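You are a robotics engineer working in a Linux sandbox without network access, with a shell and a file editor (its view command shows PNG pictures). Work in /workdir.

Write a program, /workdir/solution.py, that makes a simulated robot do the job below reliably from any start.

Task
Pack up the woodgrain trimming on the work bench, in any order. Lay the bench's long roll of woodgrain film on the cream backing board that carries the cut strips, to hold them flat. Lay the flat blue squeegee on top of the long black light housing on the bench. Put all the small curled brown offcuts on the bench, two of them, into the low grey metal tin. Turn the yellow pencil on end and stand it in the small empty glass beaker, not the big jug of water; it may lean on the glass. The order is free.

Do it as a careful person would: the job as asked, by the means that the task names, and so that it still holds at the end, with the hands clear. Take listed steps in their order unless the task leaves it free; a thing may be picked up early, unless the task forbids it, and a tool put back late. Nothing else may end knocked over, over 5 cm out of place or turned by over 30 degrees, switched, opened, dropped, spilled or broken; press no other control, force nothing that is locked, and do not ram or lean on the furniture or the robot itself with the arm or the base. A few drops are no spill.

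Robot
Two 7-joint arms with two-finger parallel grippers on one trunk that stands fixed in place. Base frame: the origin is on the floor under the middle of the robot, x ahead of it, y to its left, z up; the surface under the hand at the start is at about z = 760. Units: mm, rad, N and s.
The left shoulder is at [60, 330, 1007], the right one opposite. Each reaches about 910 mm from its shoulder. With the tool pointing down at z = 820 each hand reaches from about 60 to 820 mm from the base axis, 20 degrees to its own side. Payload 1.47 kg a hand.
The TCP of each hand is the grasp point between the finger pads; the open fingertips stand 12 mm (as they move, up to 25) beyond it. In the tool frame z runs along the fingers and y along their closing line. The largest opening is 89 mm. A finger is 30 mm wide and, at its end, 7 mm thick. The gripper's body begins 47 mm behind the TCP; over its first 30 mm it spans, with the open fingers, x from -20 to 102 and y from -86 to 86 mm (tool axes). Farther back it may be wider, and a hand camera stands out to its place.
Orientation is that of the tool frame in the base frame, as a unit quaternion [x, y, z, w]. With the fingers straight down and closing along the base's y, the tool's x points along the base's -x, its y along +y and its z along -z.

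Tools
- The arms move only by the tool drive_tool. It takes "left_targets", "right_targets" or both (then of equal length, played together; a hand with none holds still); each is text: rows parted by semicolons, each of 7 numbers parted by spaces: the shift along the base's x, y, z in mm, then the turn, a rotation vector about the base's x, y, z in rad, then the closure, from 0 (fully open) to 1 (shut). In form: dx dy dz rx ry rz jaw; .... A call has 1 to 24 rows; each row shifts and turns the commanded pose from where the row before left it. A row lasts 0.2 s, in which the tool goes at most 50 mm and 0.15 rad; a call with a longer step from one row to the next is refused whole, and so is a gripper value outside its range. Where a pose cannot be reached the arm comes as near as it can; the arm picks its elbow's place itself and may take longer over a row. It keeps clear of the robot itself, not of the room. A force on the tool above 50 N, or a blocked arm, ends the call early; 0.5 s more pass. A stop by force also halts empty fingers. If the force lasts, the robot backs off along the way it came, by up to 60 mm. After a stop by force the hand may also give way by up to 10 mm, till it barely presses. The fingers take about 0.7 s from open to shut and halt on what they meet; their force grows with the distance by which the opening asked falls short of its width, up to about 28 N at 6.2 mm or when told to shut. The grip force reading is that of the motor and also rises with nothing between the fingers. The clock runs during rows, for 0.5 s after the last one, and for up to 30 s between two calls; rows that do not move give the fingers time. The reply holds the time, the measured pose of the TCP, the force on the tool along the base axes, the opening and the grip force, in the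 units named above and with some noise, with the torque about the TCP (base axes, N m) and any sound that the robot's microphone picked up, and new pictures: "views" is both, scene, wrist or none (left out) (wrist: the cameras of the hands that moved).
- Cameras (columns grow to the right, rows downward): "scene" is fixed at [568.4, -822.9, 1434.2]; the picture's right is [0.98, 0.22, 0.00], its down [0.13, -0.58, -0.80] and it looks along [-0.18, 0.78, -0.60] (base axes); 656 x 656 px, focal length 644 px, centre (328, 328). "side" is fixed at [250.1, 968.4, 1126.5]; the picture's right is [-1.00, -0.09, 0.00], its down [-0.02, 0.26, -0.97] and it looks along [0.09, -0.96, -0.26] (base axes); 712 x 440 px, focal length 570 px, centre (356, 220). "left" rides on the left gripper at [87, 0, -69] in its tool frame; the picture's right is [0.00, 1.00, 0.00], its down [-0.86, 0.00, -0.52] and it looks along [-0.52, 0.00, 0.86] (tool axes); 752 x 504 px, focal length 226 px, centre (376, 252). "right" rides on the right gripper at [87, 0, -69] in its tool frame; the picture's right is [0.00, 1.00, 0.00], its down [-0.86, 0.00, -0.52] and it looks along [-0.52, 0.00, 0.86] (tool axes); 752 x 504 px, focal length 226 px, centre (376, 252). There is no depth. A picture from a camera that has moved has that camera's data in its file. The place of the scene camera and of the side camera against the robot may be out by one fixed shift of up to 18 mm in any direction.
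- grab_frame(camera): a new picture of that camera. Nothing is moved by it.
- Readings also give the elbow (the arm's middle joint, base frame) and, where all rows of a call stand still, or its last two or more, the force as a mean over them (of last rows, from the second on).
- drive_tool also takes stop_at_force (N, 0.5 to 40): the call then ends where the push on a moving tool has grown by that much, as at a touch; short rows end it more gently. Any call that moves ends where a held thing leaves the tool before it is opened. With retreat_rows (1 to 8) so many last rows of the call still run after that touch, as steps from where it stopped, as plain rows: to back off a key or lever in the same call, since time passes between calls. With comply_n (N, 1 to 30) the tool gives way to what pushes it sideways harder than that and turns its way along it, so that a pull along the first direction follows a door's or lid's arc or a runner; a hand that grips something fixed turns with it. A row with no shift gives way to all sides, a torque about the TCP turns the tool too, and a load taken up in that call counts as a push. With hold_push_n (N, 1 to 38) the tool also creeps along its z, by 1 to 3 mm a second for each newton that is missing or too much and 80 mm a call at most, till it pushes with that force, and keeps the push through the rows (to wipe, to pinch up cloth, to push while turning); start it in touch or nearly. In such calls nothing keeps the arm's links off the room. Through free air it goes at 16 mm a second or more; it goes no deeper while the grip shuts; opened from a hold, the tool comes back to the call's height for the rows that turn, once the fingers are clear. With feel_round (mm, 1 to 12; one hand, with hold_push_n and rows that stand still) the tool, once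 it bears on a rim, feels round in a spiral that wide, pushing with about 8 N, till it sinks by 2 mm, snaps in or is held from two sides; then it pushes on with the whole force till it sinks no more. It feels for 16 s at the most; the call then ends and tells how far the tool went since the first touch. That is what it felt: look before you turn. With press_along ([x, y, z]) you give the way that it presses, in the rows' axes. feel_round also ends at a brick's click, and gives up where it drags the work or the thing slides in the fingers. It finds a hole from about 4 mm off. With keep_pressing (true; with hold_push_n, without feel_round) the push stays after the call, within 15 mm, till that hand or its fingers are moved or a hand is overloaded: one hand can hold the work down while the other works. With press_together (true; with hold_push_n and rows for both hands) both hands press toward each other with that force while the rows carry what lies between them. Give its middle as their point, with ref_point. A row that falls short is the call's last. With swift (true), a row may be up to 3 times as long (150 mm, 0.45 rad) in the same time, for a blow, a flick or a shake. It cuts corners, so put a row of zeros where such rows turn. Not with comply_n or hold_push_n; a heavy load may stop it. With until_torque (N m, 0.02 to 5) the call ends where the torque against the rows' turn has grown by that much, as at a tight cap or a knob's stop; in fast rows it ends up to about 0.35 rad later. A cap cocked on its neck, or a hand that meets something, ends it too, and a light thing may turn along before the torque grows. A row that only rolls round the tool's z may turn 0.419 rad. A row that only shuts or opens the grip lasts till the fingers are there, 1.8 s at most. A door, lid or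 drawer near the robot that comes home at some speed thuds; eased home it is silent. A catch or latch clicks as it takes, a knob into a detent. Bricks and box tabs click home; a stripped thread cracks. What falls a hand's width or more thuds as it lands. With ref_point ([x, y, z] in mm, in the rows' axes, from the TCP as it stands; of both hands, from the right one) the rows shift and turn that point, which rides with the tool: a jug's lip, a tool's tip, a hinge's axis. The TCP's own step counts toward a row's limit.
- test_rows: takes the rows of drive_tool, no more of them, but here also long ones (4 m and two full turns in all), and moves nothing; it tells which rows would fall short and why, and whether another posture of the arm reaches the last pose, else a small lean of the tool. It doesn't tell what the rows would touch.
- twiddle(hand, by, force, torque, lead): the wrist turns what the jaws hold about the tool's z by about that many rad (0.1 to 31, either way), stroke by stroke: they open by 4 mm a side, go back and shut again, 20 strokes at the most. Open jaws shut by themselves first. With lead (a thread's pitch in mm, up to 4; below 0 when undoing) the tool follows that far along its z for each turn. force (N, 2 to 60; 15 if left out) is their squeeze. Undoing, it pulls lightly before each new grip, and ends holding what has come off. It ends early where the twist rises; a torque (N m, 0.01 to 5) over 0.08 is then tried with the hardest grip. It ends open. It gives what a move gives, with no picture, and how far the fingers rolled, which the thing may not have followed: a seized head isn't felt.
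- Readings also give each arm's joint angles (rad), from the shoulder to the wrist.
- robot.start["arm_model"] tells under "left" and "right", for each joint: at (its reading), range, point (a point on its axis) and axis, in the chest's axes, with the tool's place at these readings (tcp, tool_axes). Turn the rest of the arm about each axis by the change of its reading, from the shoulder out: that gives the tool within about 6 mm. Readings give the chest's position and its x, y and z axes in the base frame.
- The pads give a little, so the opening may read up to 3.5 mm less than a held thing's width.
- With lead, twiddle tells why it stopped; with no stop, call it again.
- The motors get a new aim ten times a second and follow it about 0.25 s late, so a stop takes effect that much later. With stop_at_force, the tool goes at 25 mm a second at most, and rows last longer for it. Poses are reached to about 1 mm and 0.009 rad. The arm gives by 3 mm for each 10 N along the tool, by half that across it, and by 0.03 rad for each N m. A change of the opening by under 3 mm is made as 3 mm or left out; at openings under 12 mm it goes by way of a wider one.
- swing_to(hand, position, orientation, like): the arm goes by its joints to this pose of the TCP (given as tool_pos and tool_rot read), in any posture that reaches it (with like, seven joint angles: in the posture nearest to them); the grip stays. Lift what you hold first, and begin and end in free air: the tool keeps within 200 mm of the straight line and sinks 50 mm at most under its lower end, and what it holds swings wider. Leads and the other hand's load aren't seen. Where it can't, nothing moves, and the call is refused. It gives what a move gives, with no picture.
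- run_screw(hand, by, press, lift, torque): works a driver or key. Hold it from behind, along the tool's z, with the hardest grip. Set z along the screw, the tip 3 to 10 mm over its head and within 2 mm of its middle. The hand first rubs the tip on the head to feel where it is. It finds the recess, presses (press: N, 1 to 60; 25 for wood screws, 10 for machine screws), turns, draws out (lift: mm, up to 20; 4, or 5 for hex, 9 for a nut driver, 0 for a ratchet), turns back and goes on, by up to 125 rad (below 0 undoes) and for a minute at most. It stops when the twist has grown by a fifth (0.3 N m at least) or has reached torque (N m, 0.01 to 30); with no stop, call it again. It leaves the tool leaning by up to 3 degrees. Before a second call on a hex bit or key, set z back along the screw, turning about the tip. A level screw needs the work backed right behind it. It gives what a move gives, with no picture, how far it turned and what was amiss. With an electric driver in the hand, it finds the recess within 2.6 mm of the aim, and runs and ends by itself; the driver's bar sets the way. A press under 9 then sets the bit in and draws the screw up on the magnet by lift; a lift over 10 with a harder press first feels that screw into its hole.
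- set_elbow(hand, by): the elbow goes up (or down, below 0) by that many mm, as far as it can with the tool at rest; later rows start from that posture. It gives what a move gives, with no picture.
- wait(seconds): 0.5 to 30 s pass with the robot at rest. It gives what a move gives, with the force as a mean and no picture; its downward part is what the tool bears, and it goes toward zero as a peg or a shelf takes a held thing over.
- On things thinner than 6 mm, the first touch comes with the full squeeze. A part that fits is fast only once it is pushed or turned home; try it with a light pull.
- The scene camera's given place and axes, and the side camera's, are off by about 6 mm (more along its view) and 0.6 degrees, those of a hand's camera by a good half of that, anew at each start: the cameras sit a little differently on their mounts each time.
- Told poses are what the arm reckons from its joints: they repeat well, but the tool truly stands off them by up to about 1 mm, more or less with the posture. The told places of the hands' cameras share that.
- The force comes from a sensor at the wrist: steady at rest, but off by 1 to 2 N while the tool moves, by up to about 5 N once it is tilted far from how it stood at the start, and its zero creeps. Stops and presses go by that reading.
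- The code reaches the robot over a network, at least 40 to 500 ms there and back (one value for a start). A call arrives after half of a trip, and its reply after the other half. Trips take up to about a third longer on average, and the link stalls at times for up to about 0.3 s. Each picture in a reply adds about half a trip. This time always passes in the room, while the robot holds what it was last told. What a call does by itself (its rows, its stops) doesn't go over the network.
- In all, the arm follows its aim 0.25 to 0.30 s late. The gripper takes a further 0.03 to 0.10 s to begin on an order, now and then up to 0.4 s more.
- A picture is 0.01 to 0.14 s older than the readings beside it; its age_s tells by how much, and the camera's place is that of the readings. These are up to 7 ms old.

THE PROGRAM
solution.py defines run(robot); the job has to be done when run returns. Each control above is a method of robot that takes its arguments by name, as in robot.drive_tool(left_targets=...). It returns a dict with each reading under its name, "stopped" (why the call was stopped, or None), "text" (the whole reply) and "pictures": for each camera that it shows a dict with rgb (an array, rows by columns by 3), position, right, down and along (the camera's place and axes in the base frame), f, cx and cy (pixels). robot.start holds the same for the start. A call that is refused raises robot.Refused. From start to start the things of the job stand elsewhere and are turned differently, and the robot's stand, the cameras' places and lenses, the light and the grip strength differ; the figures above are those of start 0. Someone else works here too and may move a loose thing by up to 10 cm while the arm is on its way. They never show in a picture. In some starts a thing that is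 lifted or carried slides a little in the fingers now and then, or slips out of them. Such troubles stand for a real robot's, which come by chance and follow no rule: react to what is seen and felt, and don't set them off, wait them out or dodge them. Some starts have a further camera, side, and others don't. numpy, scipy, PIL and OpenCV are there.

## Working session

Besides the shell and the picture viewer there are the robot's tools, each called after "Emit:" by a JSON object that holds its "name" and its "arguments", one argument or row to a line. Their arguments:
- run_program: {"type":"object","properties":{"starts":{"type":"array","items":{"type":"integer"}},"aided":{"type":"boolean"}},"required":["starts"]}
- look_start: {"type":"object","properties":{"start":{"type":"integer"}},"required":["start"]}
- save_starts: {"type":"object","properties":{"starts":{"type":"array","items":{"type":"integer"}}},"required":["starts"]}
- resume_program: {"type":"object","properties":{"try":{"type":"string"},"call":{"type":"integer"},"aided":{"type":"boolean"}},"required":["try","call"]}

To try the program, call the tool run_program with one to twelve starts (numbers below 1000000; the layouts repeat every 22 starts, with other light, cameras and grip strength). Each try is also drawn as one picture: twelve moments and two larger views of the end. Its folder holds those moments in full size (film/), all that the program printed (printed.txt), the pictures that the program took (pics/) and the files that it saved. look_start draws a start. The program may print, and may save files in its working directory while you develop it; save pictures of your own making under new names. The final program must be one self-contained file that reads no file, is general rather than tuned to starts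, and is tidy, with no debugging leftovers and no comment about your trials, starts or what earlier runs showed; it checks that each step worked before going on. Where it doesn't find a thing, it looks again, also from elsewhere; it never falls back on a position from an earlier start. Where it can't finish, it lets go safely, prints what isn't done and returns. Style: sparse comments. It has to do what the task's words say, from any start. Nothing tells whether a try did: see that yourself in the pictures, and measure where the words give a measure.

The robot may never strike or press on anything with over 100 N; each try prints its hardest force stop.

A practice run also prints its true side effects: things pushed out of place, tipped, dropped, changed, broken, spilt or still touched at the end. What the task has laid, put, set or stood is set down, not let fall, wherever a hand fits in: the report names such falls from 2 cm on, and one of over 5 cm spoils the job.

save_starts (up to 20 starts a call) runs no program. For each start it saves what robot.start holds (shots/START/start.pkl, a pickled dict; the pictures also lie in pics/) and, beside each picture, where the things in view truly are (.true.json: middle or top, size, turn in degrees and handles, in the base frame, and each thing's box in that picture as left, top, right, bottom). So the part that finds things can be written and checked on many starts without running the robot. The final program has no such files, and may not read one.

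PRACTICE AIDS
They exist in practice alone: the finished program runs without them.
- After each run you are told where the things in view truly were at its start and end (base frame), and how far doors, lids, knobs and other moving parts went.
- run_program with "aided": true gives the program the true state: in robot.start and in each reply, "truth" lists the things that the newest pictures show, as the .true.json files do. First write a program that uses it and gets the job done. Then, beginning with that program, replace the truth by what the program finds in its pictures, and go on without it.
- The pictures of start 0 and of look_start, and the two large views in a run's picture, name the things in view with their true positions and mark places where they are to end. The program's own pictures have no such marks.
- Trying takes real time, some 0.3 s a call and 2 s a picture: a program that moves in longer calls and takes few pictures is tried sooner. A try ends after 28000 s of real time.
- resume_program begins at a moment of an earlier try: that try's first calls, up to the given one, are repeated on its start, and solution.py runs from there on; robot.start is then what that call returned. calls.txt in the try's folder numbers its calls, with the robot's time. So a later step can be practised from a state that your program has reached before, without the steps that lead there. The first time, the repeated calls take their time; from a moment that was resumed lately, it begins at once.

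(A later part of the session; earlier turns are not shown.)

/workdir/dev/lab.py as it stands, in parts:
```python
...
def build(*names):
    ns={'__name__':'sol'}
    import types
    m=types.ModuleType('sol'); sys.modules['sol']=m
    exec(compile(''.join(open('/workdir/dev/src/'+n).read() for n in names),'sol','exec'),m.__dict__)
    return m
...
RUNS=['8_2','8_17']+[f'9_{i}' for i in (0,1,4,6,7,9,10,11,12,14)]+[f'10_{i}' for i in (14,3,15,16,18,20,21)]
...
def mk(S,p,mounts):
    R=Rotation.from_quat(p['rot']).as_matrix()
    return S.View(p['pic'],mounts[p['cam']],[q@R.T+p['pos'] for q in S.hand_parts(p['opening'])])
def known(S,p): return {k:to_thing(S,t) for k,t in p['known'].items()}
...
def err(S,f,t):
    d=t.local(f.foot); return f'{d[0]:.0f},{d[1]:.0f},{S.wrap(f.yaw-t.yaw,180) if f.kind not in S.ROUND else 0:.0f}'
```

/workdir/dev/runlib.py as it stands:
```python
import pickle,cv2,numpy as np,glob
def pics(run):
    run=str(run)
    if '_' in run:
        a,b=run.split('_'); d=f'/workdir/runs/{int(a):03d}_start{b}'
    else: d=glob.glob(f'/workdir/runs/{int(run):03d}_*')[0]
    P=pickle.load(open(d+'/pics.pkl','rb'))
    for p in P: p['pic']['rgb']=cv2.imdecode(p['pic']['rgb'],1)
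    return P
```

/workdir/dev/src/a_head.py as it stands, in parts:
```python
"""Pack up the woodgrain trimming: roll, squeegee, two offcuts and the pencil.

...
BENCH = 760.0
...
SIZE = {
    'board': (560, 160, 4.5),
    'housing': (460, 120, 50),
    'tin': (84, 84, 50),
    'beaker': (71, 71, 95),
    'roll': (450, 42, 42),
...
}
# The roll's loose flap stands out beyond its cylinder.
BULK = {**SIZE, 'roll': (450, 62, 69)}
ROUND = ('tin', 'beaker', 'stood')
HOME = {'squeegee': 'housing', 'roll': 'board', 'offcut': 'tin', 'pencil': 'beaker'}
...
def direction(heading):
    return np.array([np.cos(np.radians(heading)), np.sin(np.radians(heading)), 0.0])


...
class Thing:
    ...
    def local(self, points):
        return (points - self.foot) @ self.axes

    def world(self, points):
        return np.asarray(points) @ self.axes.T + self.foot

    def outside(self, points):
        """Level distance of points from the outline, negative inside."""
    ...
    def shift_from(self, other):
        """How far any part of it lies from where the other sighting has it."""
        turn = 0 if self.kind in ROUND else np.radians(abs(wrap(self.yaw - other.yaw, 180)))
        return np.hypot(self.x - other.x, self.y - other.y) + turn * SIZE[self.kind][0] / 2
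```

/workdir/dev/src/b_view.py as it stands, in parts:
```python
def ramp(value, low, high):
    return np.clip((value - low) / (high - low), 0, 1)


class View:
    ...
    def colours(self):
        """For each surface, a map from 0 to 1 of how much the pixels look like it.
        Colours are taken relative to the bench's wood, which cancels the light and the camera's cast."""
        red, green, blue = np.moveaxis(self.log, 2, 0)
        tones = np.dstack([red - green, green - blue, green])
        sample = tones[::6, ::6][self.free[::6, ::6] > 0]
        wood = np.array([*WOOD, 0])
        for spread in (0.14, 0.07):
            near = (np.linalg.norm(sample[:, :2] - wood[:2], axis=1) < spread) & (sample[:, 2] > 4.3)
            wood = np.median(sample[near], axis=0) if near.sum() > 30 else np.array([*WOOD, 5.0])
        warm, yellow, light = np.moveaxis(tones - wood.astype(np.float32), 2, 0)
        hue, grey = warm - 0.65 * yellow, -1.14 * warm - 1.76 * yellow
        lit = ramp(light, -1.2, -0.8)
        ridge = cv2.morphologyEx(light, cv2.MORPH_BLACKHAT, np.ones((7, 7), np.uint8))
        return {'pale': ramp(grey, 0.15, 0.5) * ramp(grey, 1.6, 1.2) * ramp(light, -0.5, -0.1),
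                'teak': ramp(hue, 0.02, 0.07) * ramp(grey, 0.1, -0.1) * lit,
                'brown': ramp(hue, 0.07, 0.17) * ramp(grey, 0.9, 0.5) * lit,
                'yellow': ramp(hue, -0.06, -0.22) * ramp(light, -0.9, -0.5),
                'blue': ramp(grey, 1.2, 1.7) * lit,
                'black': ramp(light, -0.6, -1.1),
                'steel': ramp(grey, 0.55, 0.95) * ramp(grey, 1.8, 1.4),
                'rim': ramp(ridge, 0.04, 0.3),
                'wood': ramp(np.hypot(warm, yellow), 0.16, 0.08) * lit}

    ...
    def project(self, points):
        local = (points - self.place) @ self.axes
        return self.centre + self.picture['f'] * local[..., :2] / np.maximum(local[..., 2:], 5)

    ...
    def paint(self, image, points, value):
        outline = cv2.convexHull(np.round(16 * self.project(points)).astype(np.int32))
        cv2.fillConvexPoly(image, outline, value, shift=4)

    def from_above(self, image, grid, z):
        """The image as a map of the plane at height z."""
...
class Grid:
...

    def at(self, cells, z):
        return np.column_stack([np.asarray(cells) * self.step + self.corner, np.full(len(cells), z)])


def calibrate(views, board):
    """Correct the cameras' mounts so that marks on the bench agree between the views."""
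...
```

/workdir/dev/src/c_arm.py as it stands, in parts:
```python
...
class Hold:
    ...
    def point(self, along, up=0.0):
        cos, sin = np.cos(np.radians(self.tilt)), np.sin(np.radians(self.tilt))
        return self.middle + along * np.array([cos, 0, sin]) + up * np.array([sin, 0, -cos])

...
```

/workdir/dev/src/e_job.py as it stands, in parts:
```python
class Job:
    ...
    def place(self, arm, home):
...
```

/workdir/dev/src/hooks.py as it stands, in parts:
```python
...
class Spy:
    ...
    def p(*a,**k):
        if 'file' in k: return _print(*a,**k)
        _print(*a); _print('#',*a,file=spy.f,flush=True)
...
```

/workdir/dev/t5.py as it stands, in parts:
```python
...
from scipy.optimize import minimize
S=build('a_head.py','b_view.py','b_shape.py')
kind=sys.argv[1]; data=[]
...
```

```bash
cd /workdir/dev/src && cat > b_shape.py <<'E'


def prism(length, section):
    return np.array([(x, y, z) for x in (-length / 2, length / 2) for y, z in section])


def circle(radius, count):
    return [radius * direction(angle)[:2] for angle in np.arange(count) * 360 / count]


def rod(length, diameter):
    return prism(length, [(y, z + diameter / 2) for y, z in circle(diameter / 2, 12)])


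def disc(diameter, z):
    return np.array([(x, y, z) for x, y in circle(diameter / 2, 32)])


def sheet(length, left, right):
    return prism(length, [(left, 4), (right, 4)])


def grown(points, by):
    return np.vstack([points + [x, y, 0] for x, y in circle(by, 8)])


FLAP = np.array([(-1, 22), (12, 24), (31, 46)])

# How each thing looks: convex parts with their surface, drawn in this order.
# A part without a surface, like the margin around the whole, should look unlike the first part.
LOOKS = {
    'board': [('pale', sheet(560, -80, 80)), ('teak', sheet(510, -72.5, -53.5)),
              ('teak', sheet(536, -43, -21)), ('teak', sheet(510, -9, 13)), ('teak', sheet(430, 26.5, 69.5))],
    'housing': [('black', prism(458, [(-59, 0), (-59, 30), (-36, 50), (36, 50), (59, 30), (59, 0)]))],
    'tin': [('steel', disc(85, 49))],
    'beaker': [('rim', disc(71.5, 93.5)), (None, disc(65.5, 93.5))],
    'roll': [('teak', rod(450, 42)), ('pale', prism(450, FLAP + [0, 21]))],
    'squeegee': [('blue', prism(98, [(-29, 0), (-29, 7), (29, 15), (34, 14), (34, 0)])),
                 ('black', prism(98, [(-34, 2), (-34, 7), (-29, 7)]))],
    'offcut': [('brown', rod(31, 17))],
    'pencil': [('yellow', rod(140, 7.5))],
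    'stood': [('yellow', grown(np.array([(-17, 0, 22), (48, 0, 138)]), 4))],
}
MARGIN = {'board': 8, 'housing': 10, 'tin': 8, 'beaker': 3.5, 'roll': 10, 'squeegee': 12,
          'offcut': 6, 'pencil': 6, 'stood': 6}
SURROUND = {kind: grown(parts[0][1], MARGIN[kind]) for kind, parts in LOOKS.items()}


def parts_of(thing, eye):
    """The thing's surround and its parts in the base frame, in drawing order for an eye there."""
    parts, surround = LOOKS[thing.kind], SURROUND[thing.kind]
    if thing.kind == 'roll':
        cos, sin = direction(thing.spin)[:2]
        section = FLAP @ [[cos, -sin], [sin, cos]]
        chord, sight = section[-1] - section[0], thing.local(eye)[1:] - [0, 21]
        backing = chord[0] * sight[1] - chord[1] * sight[0] > 0
        flap = prism(450, section + [0, 21])
        parts = [parts[0], ('pale' if backing else 'teak', flap)][::1 if section[1] @ sight > 0 else -1]
        surround = np.vstack([surround, grown(flap, MARGIN['roll'])])
    return [(surface, thing.world(points)) for surface, points in [(None, surround), *parts]]


def body_of(thing):
    if thing.kind == 'tin':
        return thing.world(np.vstack([disc(88, 0), disc(88, 50)]))
    return grown(np.vstack([points for _, points in parts_of(thing, thing.foot)[1:]]), 3)


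def outline(pixels):
    return cv2.convexHull(np.round(16 * pixels).astype(np.int32))


class Search:
    """Looks for one kind of thing in some views, leaving out what other things hide or explain."""

    def __init__(self, kind, views, hiders, board):
        self.kind, self.views = kind, views
        self.surfaces = list(dict.fromkeys(surface for surface, _ in LOOKS[kind] if surface))
        self.maps, self.masks = [], []
        for view in views:
            mask = view.free.copy()
            for thing in hiders:
                view.paint(mask, body_of(thing), 0)
            maps = np.dstack([view.shows[surface] for surface in self.surfaces])
            if kind in ('roll', 'offcut'):
                maps *= 1 - self.explained(view, board)
            self.maps.append(maps)
            self.masks.append(mask)

    def explained(self, view, board):
        labels = np.zeros(view.free.shape, np.uint8)
        for surface, points in parts_of(board, view.place)[1:]:
            view.paint(labels, points, 1 + (surface == 'teak'))
        share = {'pale': labels == 1, 'teak': labels == 2, 'brown': 0.3 * (labels == 2)}
        return np.dstack([cv2.dilate(np.float32(share[surface]), np.ones((3, 3))) for surface in self.surfaces])

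    def draw(self, labels, parts, origin=0):
        for surface, pixels in parts:
            label = 2 + self.surfaces.index(surface) if surface else 1
            cv2.fillConvexPoly(labels, outline(pixels - origin), label, shift=4)
        return labels

    def rate(self, thing):
        """How much more it looks like the thing inside its outline than around it."""
        sums, counts = np.zeros(2), np.zeros(2)
        for view, maps, mask in zip(self.views, self.maps, self.masks):
            parts = [(surface, view.project(points)) for surface, points in parts_of(thing, view.place)]
            low = np.maximum(parts[0][1].min(axis=0), 0).astype(int)
            high = np.minimum(parts[0][1].max(axis=0) + 2, mask.shape[::-1]).astype(int)
            if (high <= low).any():
                continue
            box = np.s_[low[1]:high[1], low[0]:high[0]]
            labels = self.draw(np.zeros_like(mask[box]), parts, low) * mask[box]
            for label in range(1, len(self.surfaces) + 2):
                region = (labels == label).view(np.uint8)
                count = cv2.countNonZero(region)
                sums[int(label > 1)] += count * cv2.mean(maps[box], region)[max(label - 2, 0)]
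                counts[int(label > 1)] += count
        around, inside = sums / (counts + 20)
        return inside - around

    def polish(self, thing):
        best = replace(thing, quality=self.rate(thing))
        moves = [(1, 0, 0, 0), (0, 1, 0, 0), (0, 0, np.degrees(2 / SIZE[self.kind][0]), 0), (0, 0, 0, 5)]
        moves = moves[:{'tin': 2, 'beaker': 2, 'roll': 4}.get(self.kind, 3)]
        for step in (4, 2, 1):
            for _ in range(8):
                start = best
                for move, sign in itertools.product(moves, (step, -step)):
                    along, across, turn, spin = np.multiply(move, sign)
                    x, y, _ = best.world([along, across, 0])
                    trial = replace(best, x=x, y=y, yaw=best.yaw + turn, spin=best.spin + spin)
                    trial.quality = self.rate(trial)
                    if trial.quality > best.quality + 0.001:
                        best = trial
                if best is start:
                    break
        return best

    def kernels(self, yaw, spin, step):
        parts = parts_of(Thing(self.kind, 0, 0, yaw, spin=spin), np.array([0, 0, 1e4]))
        parts = [(surface, points[:, :2] / step) for surface, points in parts]
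        half = np.ceil(np.abs(parts[0][1]).max(axis=0)).astype(int)
        labels = self.draw(np.zeros(2 * half[::-1] + 1, np.uint8), parts, -half)
        kernels = [np.float32((labels == 2 + index) / (labels > 1).sum()) for index in range(len(self.surfaces))]
        kernels[0] -= (labels == 1) / (labels == 1).sum()
        return kernels

    def scan(self, z, middle, reach, count=3):
        """The best fits on a surface at height z, starting from a map of the views as seen from above."""
        length, width, _ = SIZE[self.kind]
        grid = Grid.around(middle, reach, 4.0 if length > 400 else 1.5 if self.kind == 'beaker' else 2.0)
        level = z + LOOKS[self.kind][0][1][:, 2].mean()
        means = grid.blend(self.views, self.maps, self.masks, level)
        period = 1 if self.kind in ROUND else 180 if len(self.surfaces) == 1 else 360
        turns = list(itertools.product(np.arange(0, period, np.clip(1400 / length, 3, 22.5)),
                                       (0, 75) if self.kind == 'roll' else (0,)))
        scores = np.array([sum(cv2.filter2D(mean, -1, kernel, borderType=cv2.BORDER_CONSTANT)
                               for mean, kernel in zip(means, self.kernels(*turn, grid.step))) for turn in turns])
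        best, found = scores.max(axis=0), []
        for _ in range(count):
            _, _, _, (column, row) = cv2.minMaxLoc(best)
            yaw, spin = turns[scores[:, row, column].argmax()]
            x, y, _ = grid.at(np.array([column, row]), z)
            found.append(self.polish(Thing(self.kind, x, y, yaw, z, spin)))
            cv2.circle(best, (column, row), int(max(width / 2, 20) / grid.step), -1, -1)
        return sorted(found, key=lambda thing: -thing.quality)
E
python3 - <<'E'
v=open('b_view.py').read()
v=v.replace("""        outline = cv2.convexHull(np.round(16 * self.project(points)).astype(np.int32))
        cv2.fillConvexPoly(image, outline, value, shift=4)""","""        cv2.fillConvexPoly(image, outline(self.project(points)), value, shift=4)""")
v=v.replace('''    def at(self, cells, z):
        return np.column_stack([np.asarray(cells) * self.step + self.corner, np.full(len(cells), z)])
''','''    @classmethod
    def around(cls, middle, reach, step):
        reach = np.broadcast_to(reach, 2)
        return cls(tuple(np.subtract(middle[:2], reach)), tuple(int(2 * r / step) for r in reach), step)

    def at(self, cells, z):
        return np.concatenate([cells * self.step + self.corner, np.full((*cells.shape[:-1], 1), z)], axis=-1)

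    def points(self, z):
        return self.at(np.dstack(np.meshgrid(*map(np.arange, self.size))), z)

    def blend(self, views, maps, masks, z):
        """The mean of the views' maps on the plane at height z; sharper views count more."""
        points, total, weights = self.points(z), 0, 0.01
        for view, layers, mask in zip(views, maps, masks):
            detail = view.picture['f'] * (view.place[2] - z) / np.square(points - view.place).sum(axis=2)
            weight = np.float32(view.from_above(mask, self, z) * np.minimum(detail, 1) ** 2)
            total = total + np.array([view.from_above(layer, self, z) for layer in cv2.split(layers)]) * weight
            weights = weights + weight
        return total / weights
''')
v=v.replace("""                'yellow':""","""                'warm': ramp(warm, -0.18, -0.04),
                'yellow':""")
open('b_view.py','w').write(v)
a=open('a_head.py').read()
a=a.replace("""# The roll's loose flap stands out beyond its cylinder.
BULK = {**SIZE, 'roll': (450, 62, 69)}""","""# The room to leave them: the roll has a loose flap, and the beaker has a spout and tips easily.
BULK = {**SIZE, 'roll': (450, 62, 69), 'beaker': (83, 83, 100)}""")
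open('a_head.py','w').write(a)
E
cat > b_scene.py <<'E'


# The least quality of fit that counts as a sighting.
SURE = {'board': 0.25, 'housing': 0.45, 'tin': 0.55, 'beaker': 0.2, 'roll': 0.17, 'squeegee': 0.4,
        'offcut': 0.3, 'pencil': 0.35, 'stood': 0.25}
WHOLE_BENCH = ((560, 50), (420, 680))


class Scene:
    """What is known of the bench: the homes, the things still loose and those put away."""

    def __init__(self):
        self.homes, self.loose, self.placed = {}, [], []
        self.set_down = set()
        self.in_tin = 0.0
        self.bare = None

    def others(self, *left_out):
        things = [*self.homes.values(), *self.loose, *self.placed]
        return [thing for thing in things if all(thing is not other for other in left_out)]

    def search(self, kind, views, *left_out):
        hiders = [thing for thing in self.others(*left_out)
                  if thing.kind in ('tin', 'roll', 'squeegee', 'offcut')]
        return Search(kind, views, hiders, self.homes.get('board'))

    def support(self, thing):
        under = [home.top for home in (self.homes.get('board'), self.homes.get('housing'))
                 if home and thing.kind in HOME and home.outside(thing.foot) < 0]
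        return max(under, default=BENCH)

    def find(self, search, middle, reach, guess=None):
        """The best sighting in a region, or None; one at the guessed place is preferred."""
        found = search.scan(BENCH, middle, reach)
        housing = self.homes.get('housing')
        if search.kind == 'squeegee':
            found += search.scan(housing.top, housing.foot, 280, 1)
        found = [thing if thing.z == self.support(thing) else search.polish(replace(thing, z=self.support(thing)))
                 for thing in found]
        if guess:
            found.append(search.polish(guess))
        best = max(found, key=lambda thing: thing.quality * (1.25 if guess and thing is found[-1] else 1))
        return best if best.quality > SURE[search.kind] else None

    def at_home(self, thing):
        home = self.homes[HOME[thing.kind]]
        if thing.kind == 'roll':
            return home.outside(thing.world([(-215, 0, 0), (215, 0, 0)])).max() < -20
        return thing.kind == 'squeegee' and home.outside(thing.foot) < -32

    def file(self, thing):
        done = thing.kind in self.set_down and self.at_home(thing)
        (self.placed if done else self.loose).append(thing)

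    def read(self, views):
        known, self.homes, self.loose, self.placed = self.homes, {}, [], []
        for kind in ('board', 'housing', 'tin', 'beaker'):
            home = self.find(self.search(kind, views), *WHOLE_BENCH, known.get(kind))
            if home is None:
                return
            if kind == 'board' and not any(view.mount.any() for view in views):
                calibrate(views, home)
                home = self.search(kind, views).polish(home)
            self.homes[kind] = home
        for kind in ('squeegee', 'roll', 'pencil', 'offcut', 'offcut'):
            thing = self.find_stood(views) if kind == 'pencil' else None
            if thing:
                self.placed.append(thing)
            elif thing := self.find(self.search(kind, views), *WHOLE_BENCH):
                self.file(thing)
        grid = Grid.around((380, 50), 400, 5.0)
        wood = grid.blend(views, [view.shows['wood'] for view in views], [view.free for view in views], BENCH)[0]
        room = cv2.distanceTransform(np.uint8(cv2.medianBlur(wood, 5) > 0.5), cv2.DIST_L2, 3) * grid.step
        self.bare = grid.points(BENCH)[::6, ::6][room[::6, ::6] > 70]

    def find_stood(self, views):
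        beaker, search = self.homes['beaker'], self.search('stood', views)
        leans = [Thing('stood', beaker.x, beaker.y, yaw) for yaw in range(0, 360, 6)]
        best = search.polish(max(leans, key=search.rate))
        return best if best.quality > SURE['stood'] else None

    def follow(self, thing, view):
        """Note where the thing is now; returns how far it has shifted, or None if it is not seen."""
        reach = 130 + SIZE[thing.kind][0] / 2
        seen = self.find(self.search(thing.kind, [view], thing), thing.foot, reach, thing)
        if seen is None:
            return None
        shift = seen.shift_from(thing)
        vars(thing).update(vars(seen))
        return shift

    def look_into_tin(self, view):
        """Measure the brown in the tin, in offcuts."""
        tin, opening = self.homes['tin'], np.zeros_like(view.free)
        self.follow(tin, view)
        view.paint(opening, tin.world(disc(78, 50)), 1)
        floor = view.from_above(view.shows['warm'] * opening, Grid.around(tin.foot, 45, 1.0), BENCH + 14)
        self.in_tin = floor.sum() / np.prod(SIZE['offcut'][:2])

    def spots(self):
        """Bare places on the bench in front of the robot, where one hand can leave a thing for the other."""
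        free = [point for point in self.bare if min(thing.outside(point) for thing in self.others()) > 70]
        free.sort(key=lambda point: np.hypot(point[0] - 350, point[1]))
        return [Thing('spot', x, y) for x, y, _ in free[:1]]
E
cd .. && cat > t6.py <<'E'
from lab import *
S=build('a_head.py','b_view.py','b_shape.py','b_scene.py')
def surveys(P):
    out=[];i=0
    while i<len(P)-5:
        if all(abs(p['pos'][2]-1040)<3 for p in P[i:i+6]): out.append(list(range(i,i+6))); i+=6
        else: i+=1
    return out
runs=sys.argv[1:] or RUNS
for r in runs:
    P=pics(r); mounts={'left':np.zeros(6),'right':np.zeros(6)}; sc=S.Scene(); sc.set_down={'roll','squeegee'}
    for n,idx in enumerate(surveys(P)):
        if r=='10_15' and n>1: break
        V=[mk(S,P[i],mounts) for i in ([0,1] if n==0 else [])+idx]
        t0=time.time(); sc.read(V); K=known(S,P[idx[-1]]); line=f'{r} #{idx[0]} {time.time()-t0:.0f}s'
        for f in sc.others():
            if f.kind=='stood': line+=f' |STOOD q{f.quality:.2f}'; continue
            t=min([t for t in K.values() if t.kind==f.kind],key=lambda t:t.shift_from(f))
            if n==0 or f.kind in S.HOME or f.shift_from(t)>5: line+=f" |{f.kind[:2].upper() if f in sc.placed else f.kind[:2]} {err(S,f,t)} q{f.quality*100:.0f}"
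        if n: line+=' homes '+' '.join(f'{h.quality*100:.0f}' for h in sc.homes.values())
        print(line,flush=True)
E
python3 t6.py ${RUNS}
```

```text
8_2 #2 6s |bo 1,0,-0 q58 |ho -3,-1,0 q78 |ti 1,-1,0 q92 |be 1,-1,0 q52 |sq 1,-2,0 q88 |ro -0,0,-0 q66 |pe 4,-1,-0 q79 |of -1,0,-2 q76 |of -0,-2,-1 q72
8_2 #38 5s |ro 618,16,8 q39 |SQ -2,6,-1 q90 |STOOD q0.69 homes 55 66 64 49
8_17 #2 6s |bo 0,0,0 q58 |ho -1,-1,-0 q95 |ti 0,0,0 q92 |be 2,1,0 q52 |sq -0,-1,-1 q85 |ro 0,0,-0 q67 |pe 8,-0,-0 q81 |of -1,0,0 q79 |of 0,-0,0 q76
8_17 #38 5s |SQ 2,8,0 q90 |RO 2,7,0 q50 |STOOD q0.79 homes 55 82 69 44
9_0 #2 6s |bo -0,-1,-0 q68 |ho 0,-0,0 q94 |ti 0,-2,0 q91 |be 1,2,0 q56 |sq -1,-1,0 q86 |ro 2,0,0 q76 |pe 8,-1,0 q72 |of -1,1,-1 q75 |of -0,-0,1 q73
9_0 #41 5s |ro -713,-66,26 q59 |SQ -2,8,-0 q93 |STOOD q0.85 homes 64 82 59 53
9_1 #2 6s |bo 0,0,0 q54 |ho -0,-0,0 q88 |ti -1,-1,0 q91 |be 2,1,0 q63 |sq 1,1,-0 q87 |ro -0,0,0 q61 |pe 4,0,0 q81 |of 0,0,-2 q73 |of 0,-0,-0 q67
9_1 #41 5s |ro 706,84,39 q40 |SQ -2,8,-3 q91 |STOOD q0.85 homes 52 79 68 56
9_4 #2 6s |bo 0,-1,0 q51 |ho 0,-0,0 q91 |ti 1,-0,0 q80 |be 1,-0,0 q53 |sq -2,9,0 q83 |ro 2,-1,0 q58 |pe 5,-0,0 q80 |of 0,0,0 q79 |of -0,0,-1 q66
9_4 #41 5s |SQ -2,8,0 q91 |RO -1,6,0 q47 |STOOD q0.78 homes 50 81 56 42
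9_6 #2 2s |bo 1,-1,0 q53
9_6 #38 4s |ho -580,-141,87 q47 |sq 28,-14,1 q52 |RO -1,2,-0 q42 |STOOD q0.84 homes 49 47 73 55
9_7 #2 6s |bo -1,0,0 q53 |ho -0,1,-0 q74 |ti 1,0,0 q85 |be 4,-0,0 q54 |sq -2,1,-0 q85 |ro -1,0,0 q65 |pe 6,1,1 q81 |of -0,2,2 q77 |of 0,0,-2 q77
9_7 #38 1s homes 58 60
9_9 #2 6s |bo -0,0,-0 q55 |ho -0,1,1 q89 |ti 0,1,0 q91 |be 1,-0,0 q58 |sq -1,1,0 q84 |ro 2,0,0 q65 |pe 7,-1,1 q82 |of 1,2,1 q78 |of -1,1,5 q77
9_9 #38 5s |SQ -3,1,-0 q92 |RO 1,1,1 q40 |STOOD q0.68 homes 58 79 69 52
9_10 #2 6s |bo 0,0,0 q53 |ho -1,3,0 q95 |ti -0,-1,0 q93 |be 1,1,0 q50 |sq -0,-1,0 q87 |ro -0,0,0 q68 |pe 5,-1,0 q83 |of 0,-0,1 q76 |of 0,0,4 q74
9_10 #23 5s |ro 186,-446,-6 q42 |pe 5,-1,0 q80 |of -1,-1,-1 q75 |of 0,-1,0 q70 |SQ -0,7,1 q93 homes 53 83 95 58
9_10 #47 5s |SQ -0,0,1 q93 |RO -1,3,1 q35 |STOOD q0.78 homes 53 82 69 54
9_11 #2 6s |bo -1,93,0 q34 |ho 0,0,0 q94 |ti -1,-0,0 q92 |be 0,0,0 q57 |sq 2,0,0 q85 |ro -0,0,-0 q64 |pe 6,0,0 q78 |of 0,-0,0 q78 |of -0,0,-1 q78
9_11 #41 5s |ro 645,-5,12 q35 |SQ 0,0,-1 q92 |STOOD q0.80 homes 55 80 63 58
9_12 #2 6s |bo -0,-1,0 q69 |ho -1,-1,1 q94 |ti -0,-2,0 q76 |be 3,-0,0 q50 |sq 3,3,0 q85 |ro -2,2,0 q70 |pe 7,-2,1 q69 |of 0,4,-1 q73 |of 3,1,1 q70
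9_12 #38 1s homes 62 83
9_14 #2 6s |bo 1,1,0 q56 |ho 0,-0,-0 q88 |ti -1,-0,0 q92 |be 1,1,0 q67 |sq -0,-0,2 q87 |ro 1,1,0 q65 |pe 5,1,0 q75 |of -1,0,0 q78 |of -1,-1,2 q74
9_14 #29 5s |ro 700,118,30 q74 |pe 5,1,0 q74 |of 0,1,2 q64 |SQ -3,6,0 q91 homes 56 77 82 60
9_14 #44 5s |ro 711,136,32 q78 |pe 7,1,0 q76 |SQ -2,7,0 q91 homes 56 77 78 60
9_14 #56 5s |ro 694,124,36 q67 |SQ -3,7,0 q91 |STOOD q0.85 homes 56 77 78 55
10_14 #2 6s |bo 0,1,0 q56 |ho -2,0,-0 q87 |ti -1,-0,0 q92 |be 1,1,0 q65 |sq -0,-1,1 q87 |ro 2,1,0 q65 |pe 6,1,0 q74 |of -1,0,0 q78 |of -1,-1,2 q74
10_14 #11 5s |sq -1,-0,1 q82 |ro 2,1,0 q67 |pe 7,1,0 q75 |of -2,0,-3 q76 |of -1,-1,2 q71 homes 61 87 93 58
10_14 #50 5s |ro 699,125,34 q74 |SQ -1,-1,-1 q91 |STOOD q0.82 homes 57 76 72 55
10_3 #2 6s |bo 0,0,0 q72 |ho 1,-0,-0 q94 |ti -0,-1,0 q92 |be 2,1,0 q61 |sq -1,1,-1 q85 |ro 0,-1,0 q73 |pe 5,0,0 q79 |of -0,-1,1 q80 |of 0,1,2 q74
10_3 #17 5s |ro -1,4,0 q69 |pe 7,0,0 q77 |of -1,-1,1 q78 |of -0,1,-2 q72 |SQ -2,9,0 q93 homes 71 80 93 58
10_3 #47 2s homes 67 81
10_15 #2 6s |bo -1,-1,0 q52 |ho -5,1,-0 q87 |ti -1,-2,0 q92 |be 3,-1,0 q44 |sq -0,-0,-0 q83 |ro -2,0,0 q62 |pe 3,1,-0 q78 |of -0,1,1 q79 |of -1,-0,1 q72
10_15 #23 5s |pe 5,1,-0 q80 |of -1,-1,3 q75 |of -1,0,1 q73 |SQ 2,8,-0 q90 |RO -1,1,-0 q44 homes 53 74 93 41
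10_16 #2 6s |bo -1,0,0 q70 |ho -0,0,0 q95 |ti 0,0,0 q93 |be 2,-1,0 q62 |sq 0,-1,-0 q82 |ro 1,-0,-0 q73 |pe 5,-0,-0 q78 |of 1,-0,-4 q73 |of 0,1,0 q73
10_16 #17 5s |ro -0,18,1 q44 |pe 3,-0,-0 q84 |of 2,-1,-0 q79 |of 0,1,-3 q67 |SQ 1,-1,0 q93 homes 65 82 93 55
10_16 #47 5s |ro -697,-105,35 q75 |of 623,254,-50 q43 |SQ 1,-1,0 q93 |STOOD q0.82 homes 69 81 69 55
10_18 #2 2s |bo 1,-1,0 q49
10_18 #38 5s |ho 1,2,1 q65 |SQ -2,1,-1 q89 |RO 4,3,-0 q35 |STOOD q0.84 homes 50 65 57 47
10_20 #2 6s |bo 0,0,0 q57 |ho 0,0,0 q95 |ti 0,0,0 q91 |be 3,-1,0 q59 |sq -2,0,-1 q87 |ro 2,0,0 q67 |pe 6,0,0 q74 |of 1,1,-2 q78 |of 1,-0,2 q77
10_20 #41 2s homes 55 82
10_21 #2 6s |bo -1,0,-0 q55 |ho 0,-1,0 q84 |ti 1,0,0 q93 |be 1,-0,0 q62 |sq -1,4,0 q79 |ro -2,0,0 q65 |pe 5,-0,0 q72 |of 1,2,-1 q78 |of 1,1,-2 q77
10_21 #38 5s |SQ 2,7,0 q92 |RO 0,6,-0 q50 |STOOD q0.81 homes 54 76 58 58
```

```bash
cd /workdir/dev/src && wc -l *.py && cat a_head.py b_view.py
```

```text
  137 a_head.py
   31 aided.py
  104 b_scene.py
  167 b_shape.py
  146 b_view.py
  164 c_arm.py
   89 d_plan.py
  228 e_job.py
   29 exp1.py
   79 hooks.py
 1174 total
"""Pack up the woodgrain trimming: roll, squeegee, two offcuts and the pencil.

Things are found with the hand cameras by fitting their known shapes to colour evidence.
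A tool pose is (x, y, z, heading, tilt) in mm and degrees: the heading is where the hand's
camera side points, and a positive tilt leans the fingers that way.
"""
import itertools
from dataclasses import dataclass, replace

import cv2
import numpy as np
from scipy.optimize import least_squares
from scipy.spatial.transform import Rotation

BENCH = 760.0
TRAVEL_Z = 1020.0
FULL_GAP = 88.8
PAD_HALF = 14.7

# length, width, height
SIZE = {
    'board': (560, 160, 4.5),
    'housing': (460, 120, 50),
    'tin': (84, 84, 50),
    'beaker': (71, 71, 95),
    'roll': (450, 42, 42),
    'squeegee': (100, 70, 16),
    'offcut': (32, 17, 17),
    'pencil': (172, 7.5, 7.5),
    'stood': (130, 130, 160),
}
# The room to leave them: the roll has a loose flap, and the beaker has a spout and tips easily.
BULK = {**SIZE, 'roll': (450, 62, 69), 'beaker': (83, 83, 100)}
ROUND = ('tin', 'beaker', 'stood')
HOME = {'squeegee': 'housing', 'roll': 'board', 'offcut': 'tin', 'pencil': 'beaker'}
WOOD = (0.26, 0.40)
COUNT = {'squeegee': 1, 'roll': 1, 'offcut': 2, 'pencil': 1}


class Setback(Exception):
    """A step did not work out; it can be tried again after a new look."""


class Moved(Setback):
    """A thing was found again at another place, so the step needs a new plan."""


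def wrap(angle, period=360.0):
    return (angle + period / 2) % period - period / 2


def direction(heading):
    return np.array([np.cos(np.radians(heading)), np.sin(np.radians(heading)), 0.0])


def bearing(vector):
    return np.degrees(np.arctan2(vector[1], vector[0]))


def tool_axes(pose):
    level, up = direction(pose[3]), np.array([0.0, 0.0, 1.0])
    cos, sin = np.cos(np.radians(pose[4])), np.sin(np.radians(pose[4]))
    x, z = cos * level + sin * up, sin * level - cos * up
    return np.column_stack([x, [level[1], -level[0], 0.0], z])


def pose_for(tool_point, target, heading, tilt):
    """The pose that brings a point of the tool frame to the target."""
    pose = np.array([0.0, 0.0, 0.0, heading, tilt])
    pose[:3] = target - tool_axes(pose) @ tool_point
    return pose


def at_height(pose, z):
    return np.array([pose[0], pose[1], z, pose[3], pose[4]])


def raised(pose, by):
    return at_height(pose, pose[2] + by)


def between(start, end, step, turn):
    change = end - start
    count = max(np.linalg.norm(change[:3]) / step, np.hypot(change[3], change[4]) / turn, 1)
    return np.linspace(start, end, int(np.ceil(count)) + 1)[1:]


def tip_reach(gap):
    return np.interp(gap, [0, 13, 27, 44, 67, 78, 89], [24.6, 25.3, 25.4, 24.0, 19.7, 16.6, 12.6])


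@dataclass(eq=False)
class Thing:
    kind: str
    x: float
    y: float
    yaw: float = 0.0
    z: float = BENCH
    spin: float = 0.0
    quality: float = 0.0

    @property
    def foot(self):
        return np.array([self.x, self.y, self.z])

    @property
    def top(self):
        return self.z + BULK[self.kind][2]

    @property
    def axes(self):
        return np.column_stack([direction(self.yaw), direction(self.yaw + 90), [0, 0, 1]])

    def local(self, points):
        return (points - self.foot) @ self.axes

    def world(self, points):
        return np.asarray(points) @ self.axes.T + self.foot

    def outside(self, points):
        """Level distance of points from the outline, negative inside."""
        length, width, _ = BULK[self.kind]
        flat = np.abs(self.local(points)[..., :2])
        if self.kind in ROUND:
            return np.linalg.norm(flat, axis=-1) - length / 2
        over = flat - [length / 2, width / 2]
        return np.linalg.norm(np.maximum(over, 0), axis=-1) + np.minimum(over.max(axis=-1), 0)

    def distance(self, points):
        side, above = self.outside(points), points[..., 2] - self.top
        return (np.hypot(np.maximum(side, 0), np.maximum(above, 0))
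                + np.minimum(np.maximum(side, above), 0))

    def shift_from(self, other):
        """How far any part of it lies from where the other sighting has it."""
        turn = 0 if self.kind in ROUND else np.radians(abs(wrap(self.yaw - other.yaw, 180)))
        return np.hypot(self.x - other.x, self.y - other.y) + turn * SIZE[self.kind][0] / 2


def ramp(value, low, high):
    return np.clip((value - low) / (high - low), 0, 1)


class View:
    """A picture of a hand camera. Its mount holds the camera's shift and turn from the told place."""

    def __init__(self, picture, mount, hand):
        self.picture, self.mount = picture, mount
        self.told_axes = np.column_stack([picture[key] for key in ('right', 'down', 'along')])
        self.centre = np.array([picture['cx'], picture['cy']]) - 0.5
        self.settle()
        rgb = cv2.GaussianBlur(picture['rgb'].astype(np.float32), (0, 0), 0.7)
        self.log = np.log(rgb + 8)
        self.free = np.ones(rgb.shape[:2], np.uint8)
        for part in hand:
            self.paint(self.free, part, 0)
        self.free = cv2.erode(self.free, np.ones((15, 15), np.uint8))
        self.shows = self.colours()

    def colours(self):
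        """For each surface, a map from 0 to 1 of how much the pixels look like it.
        Colours are taken relative to the bench's wood, which cancels the light and the camera's cast."""
        red, green, blue = np.moveaxis(self.log, 2, 0)
        tones = np.dstack([red - green, green - blue, green])
        sample = tones[::6, ::6][self.free[::6, ::6] > 0]
        wood = np.array([*WOOD, 0])
        for spread in (0.14, 0.07):
            near = (np.linalg.norm(sample[:, :2] - wood[:2], axis=1) < spread) & (sample[:, 2] > 4.3)
            wood = np.median(sample[near], axis=0) if near.sum() > 30 else np.array([*WOOD, 5.0])
        warm, yellow, light = np.moveaxis(tones - wood.astype(np.float32), 2, 0)
        hue, grey = warm - 0.65 * yellow, -1.14 * warm - 1.76 * yellow
        lit = ramp(light, -1.2, -0.8)
        ridge = cv2.morphologyEx(light, cv2.MORPH_BLACKHAT, np.ones((7, 7), np.uint8))
        return {'pale': ramp(grey, 0.15, 0.5) * ramp(grey, 1.6, 1.2) * ramp(light, -0.5, -0.1),
                'teak': ramp(hue, 0.02, 0.07) * ramp(grey, 0.1, -0.1) * lit,
                'brown': ramp(hue, 0.07, 0.17) * ramp(grey, 0.9, 0.5) * lit,
                'warm': ramp(warm, -0.18, -0.04),
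                'yellow': ramp(hue, -0.06, -0.22) * ramp(light, -0.9, -0.5),
                'blue': ramp(grey, 1.2, 1.7) * lit,
                'black': ramp(light, -0.6, -1.1),
                'steel': ramp(grey, 0.55, 0.95) * ramp(grey, 1.8, 1.4),
                'rim': ramp(ridge, 0.04, 0.3),
                'wood': ramp(np.hypot(warm, yellow), 0.16, 0.08) * lit}

    def settle(self):
        self.place = self.picture['position'] + self.told_axes @ self.mount[:3]
        self.axes = self.told_axes @ cv2.Rodrigues(np.radians(self.mount[3:]))[0]

    def project(self, points):
        local = (points - self.place) @ self.axes
        return self.centre + self.picture['f'] * local[..., :2] / np.maximum(local[..., 2:], 5)

    def on_plane(self, pixels, z):
        rays = np.column_stack([(pixels - self.centre) / self.picture['f'], np.ones(len(pixels))]) @ self.axes.T
        return self.place + rays * ((z - self.place[2]) / rays[:, 2])[:, None]

    def paint(self, image, points, value):
        cv2.fillConvexPoly(image, outline(self.project(points)), value, shift=4)

    def from_above(self, image, grid, z):
        """The image as a map of the plane at height z."""
        plane = np.column_stack([[grid.step, 0, 0], [0, grid.step, 0], [*grid.corner, z] - self.place])
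        lens = np.array([[self.picture['f'], 0, self.centre[0]], [0, self.picture['f'], self.centre[1]], [0, 0, 1]])
        warp = lens @ self.axes.T @ plane
        flat = cv2.warpPerspective(image, warp, grid.size, flags=cv2.INTER_LINEAR | cv2.WARP_INVERSE_MAP)
        columns, rows = np.arange(grid.size[0]), np.arange(grid.size[1])[:, None]
        return flat * (warp[2, 0] * columns + warp[2, 1] * rows + warp[2, 2] > 0)


@dataclass
class Grid:
    corner: tuple
    size: tuple
    step: float

    @classmethod
    def around(cls, middle, reach, step):
        reach = np.broadcast_to(reach, 2)
        return cls(tuple(np.subtract(middle[:2], reach)), tuple(int(2 * r / step) for r in reach), step)

    def at(self, cells, z):
        return np.concatenate([cells * self.step + self.corner, np.full((*cells.shape[:-1], 1), z)], axis=-1)

    def points(self, z):
        return self.at(np.dstack(np.meshgrid(*map(np.arange, self.size))), z)

    def blend(self, views, maps, masks, z):
        """The mean of the views' maps on the plane at height z; sharper views count more."""
        points, total, weights = self.points(z), 0, 0.01
        for view, layers, mask in zip(views, maps, masks):
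            detail = view.picture['f'] * (view.place[2] - z) / np.square(points - view.place).sum(axis=2)
            weight = np.float32(view.from_above(mask, self, z) * np.minimum(detail, 1) ** 2)
            total = total + np.array([view.from_above(layer, self, z) for layer in cv2.split(layers)]) * weight
            weights = weights + weight
        return total / weights


def calibrate(views, board):
    """Correct the cameras' mounts so that marks on the bench agree between the views."""
    grid = Grid((200.0, -550.0), (500, 800), 1.5)
    maps, matches = [], []
    for view in views:
        grey = view.from_above(view.log.mean(axis=2), grid, BENCH + 2)
        detail = cv2.GaussianBlur(grey, (0, 0), 1.2) - cv2.GaussianBlur(grey, (0, 0), 6)
        detail /= np.sqrt(cv2.GaussianBlur(detail ** 2, (0, 0), 8) + 0.02 ** 2)
        seen = cv2.erode(view.from_above(view.free, grid, BENCH + 2), np.ones((17, 17), np.uint8))
        maps.append((view, np.clip(128 + 40 * detail, 0, 255).astype(np.uint8), seen))
    for (one, first, seen), (other, second, also_seen) in itertools.combinations(maps, 2):
        marks = cv2.goodFeaturesToTrack(first, 120, 0.05, 12, mask=seen & also_seen, blockSize=9)
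        if marks is None:
            continue
        found, good, error = cv2.calcOpticalFlowPyrLK(first, second, marks, None, winSize=(21, 21), maxLevel=2)
        marks, found = marks[:, 0], found[:, 0]
        keep = (good[:, 0] > 0) & (error[:, 0] < 13) & (np.linalg.norm(found - marks, axis=1) < 14)
        here, there = grid.at(marks[keep], BENCH + 2), grid.at(found[keep], BENCH + 2)
        height = np.where(board.outside(here) < 4, board.top, BENCH)
        matches.append((one, one.project(here), other, other.project(there), height))
    mounts = list({id(view.mount): view.mount for view in views}.values())

    def misfit(values):
        for mount, value in zip(mounts, values.reshape(-1, 6)):
            mount[:] = value * [3, 3, 3, 0.35, 0.35, 0.35]
        for view in views:
            view.settle()
        gaps = [(one.on_plane(here, z) - other.on_plane(there, z))[:, :2].ravel()
                for one, here, other, there, z in matches]
        return np.concatenate([*gaps, values])

    values = np.zeros(6 * len(mounts))
    for scale in (4.0, 0.8):
        values = least_squares(misfit, values, loss='cauchy', f_scale=scale).x
    return misfit(values)


def hand_parts(gap):
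    """The two fingers and the gripper's body as point clouds in the tool frame."""
    tip, half = tip_reach(gap), gap / 2
    parts = [[(x, y, z) for x in (-20, 38) for y in (-62, 62) for z in (-47, -60)]]
    for side in (-1, 1):
        for outline in ([(half, tip), (half + 7, tip), (half, tip - 55), (half + 15, tip - 45)],
                        [(half - 4, tip - 50), (half + 22, tip - 42), (30, -60), (half / 2 + 55, -55)]):
            parts.append([(x, side * y, z) for x in (-15, 15) for y, z in outline])
    return [np.array(part, float) for part in parts]
```

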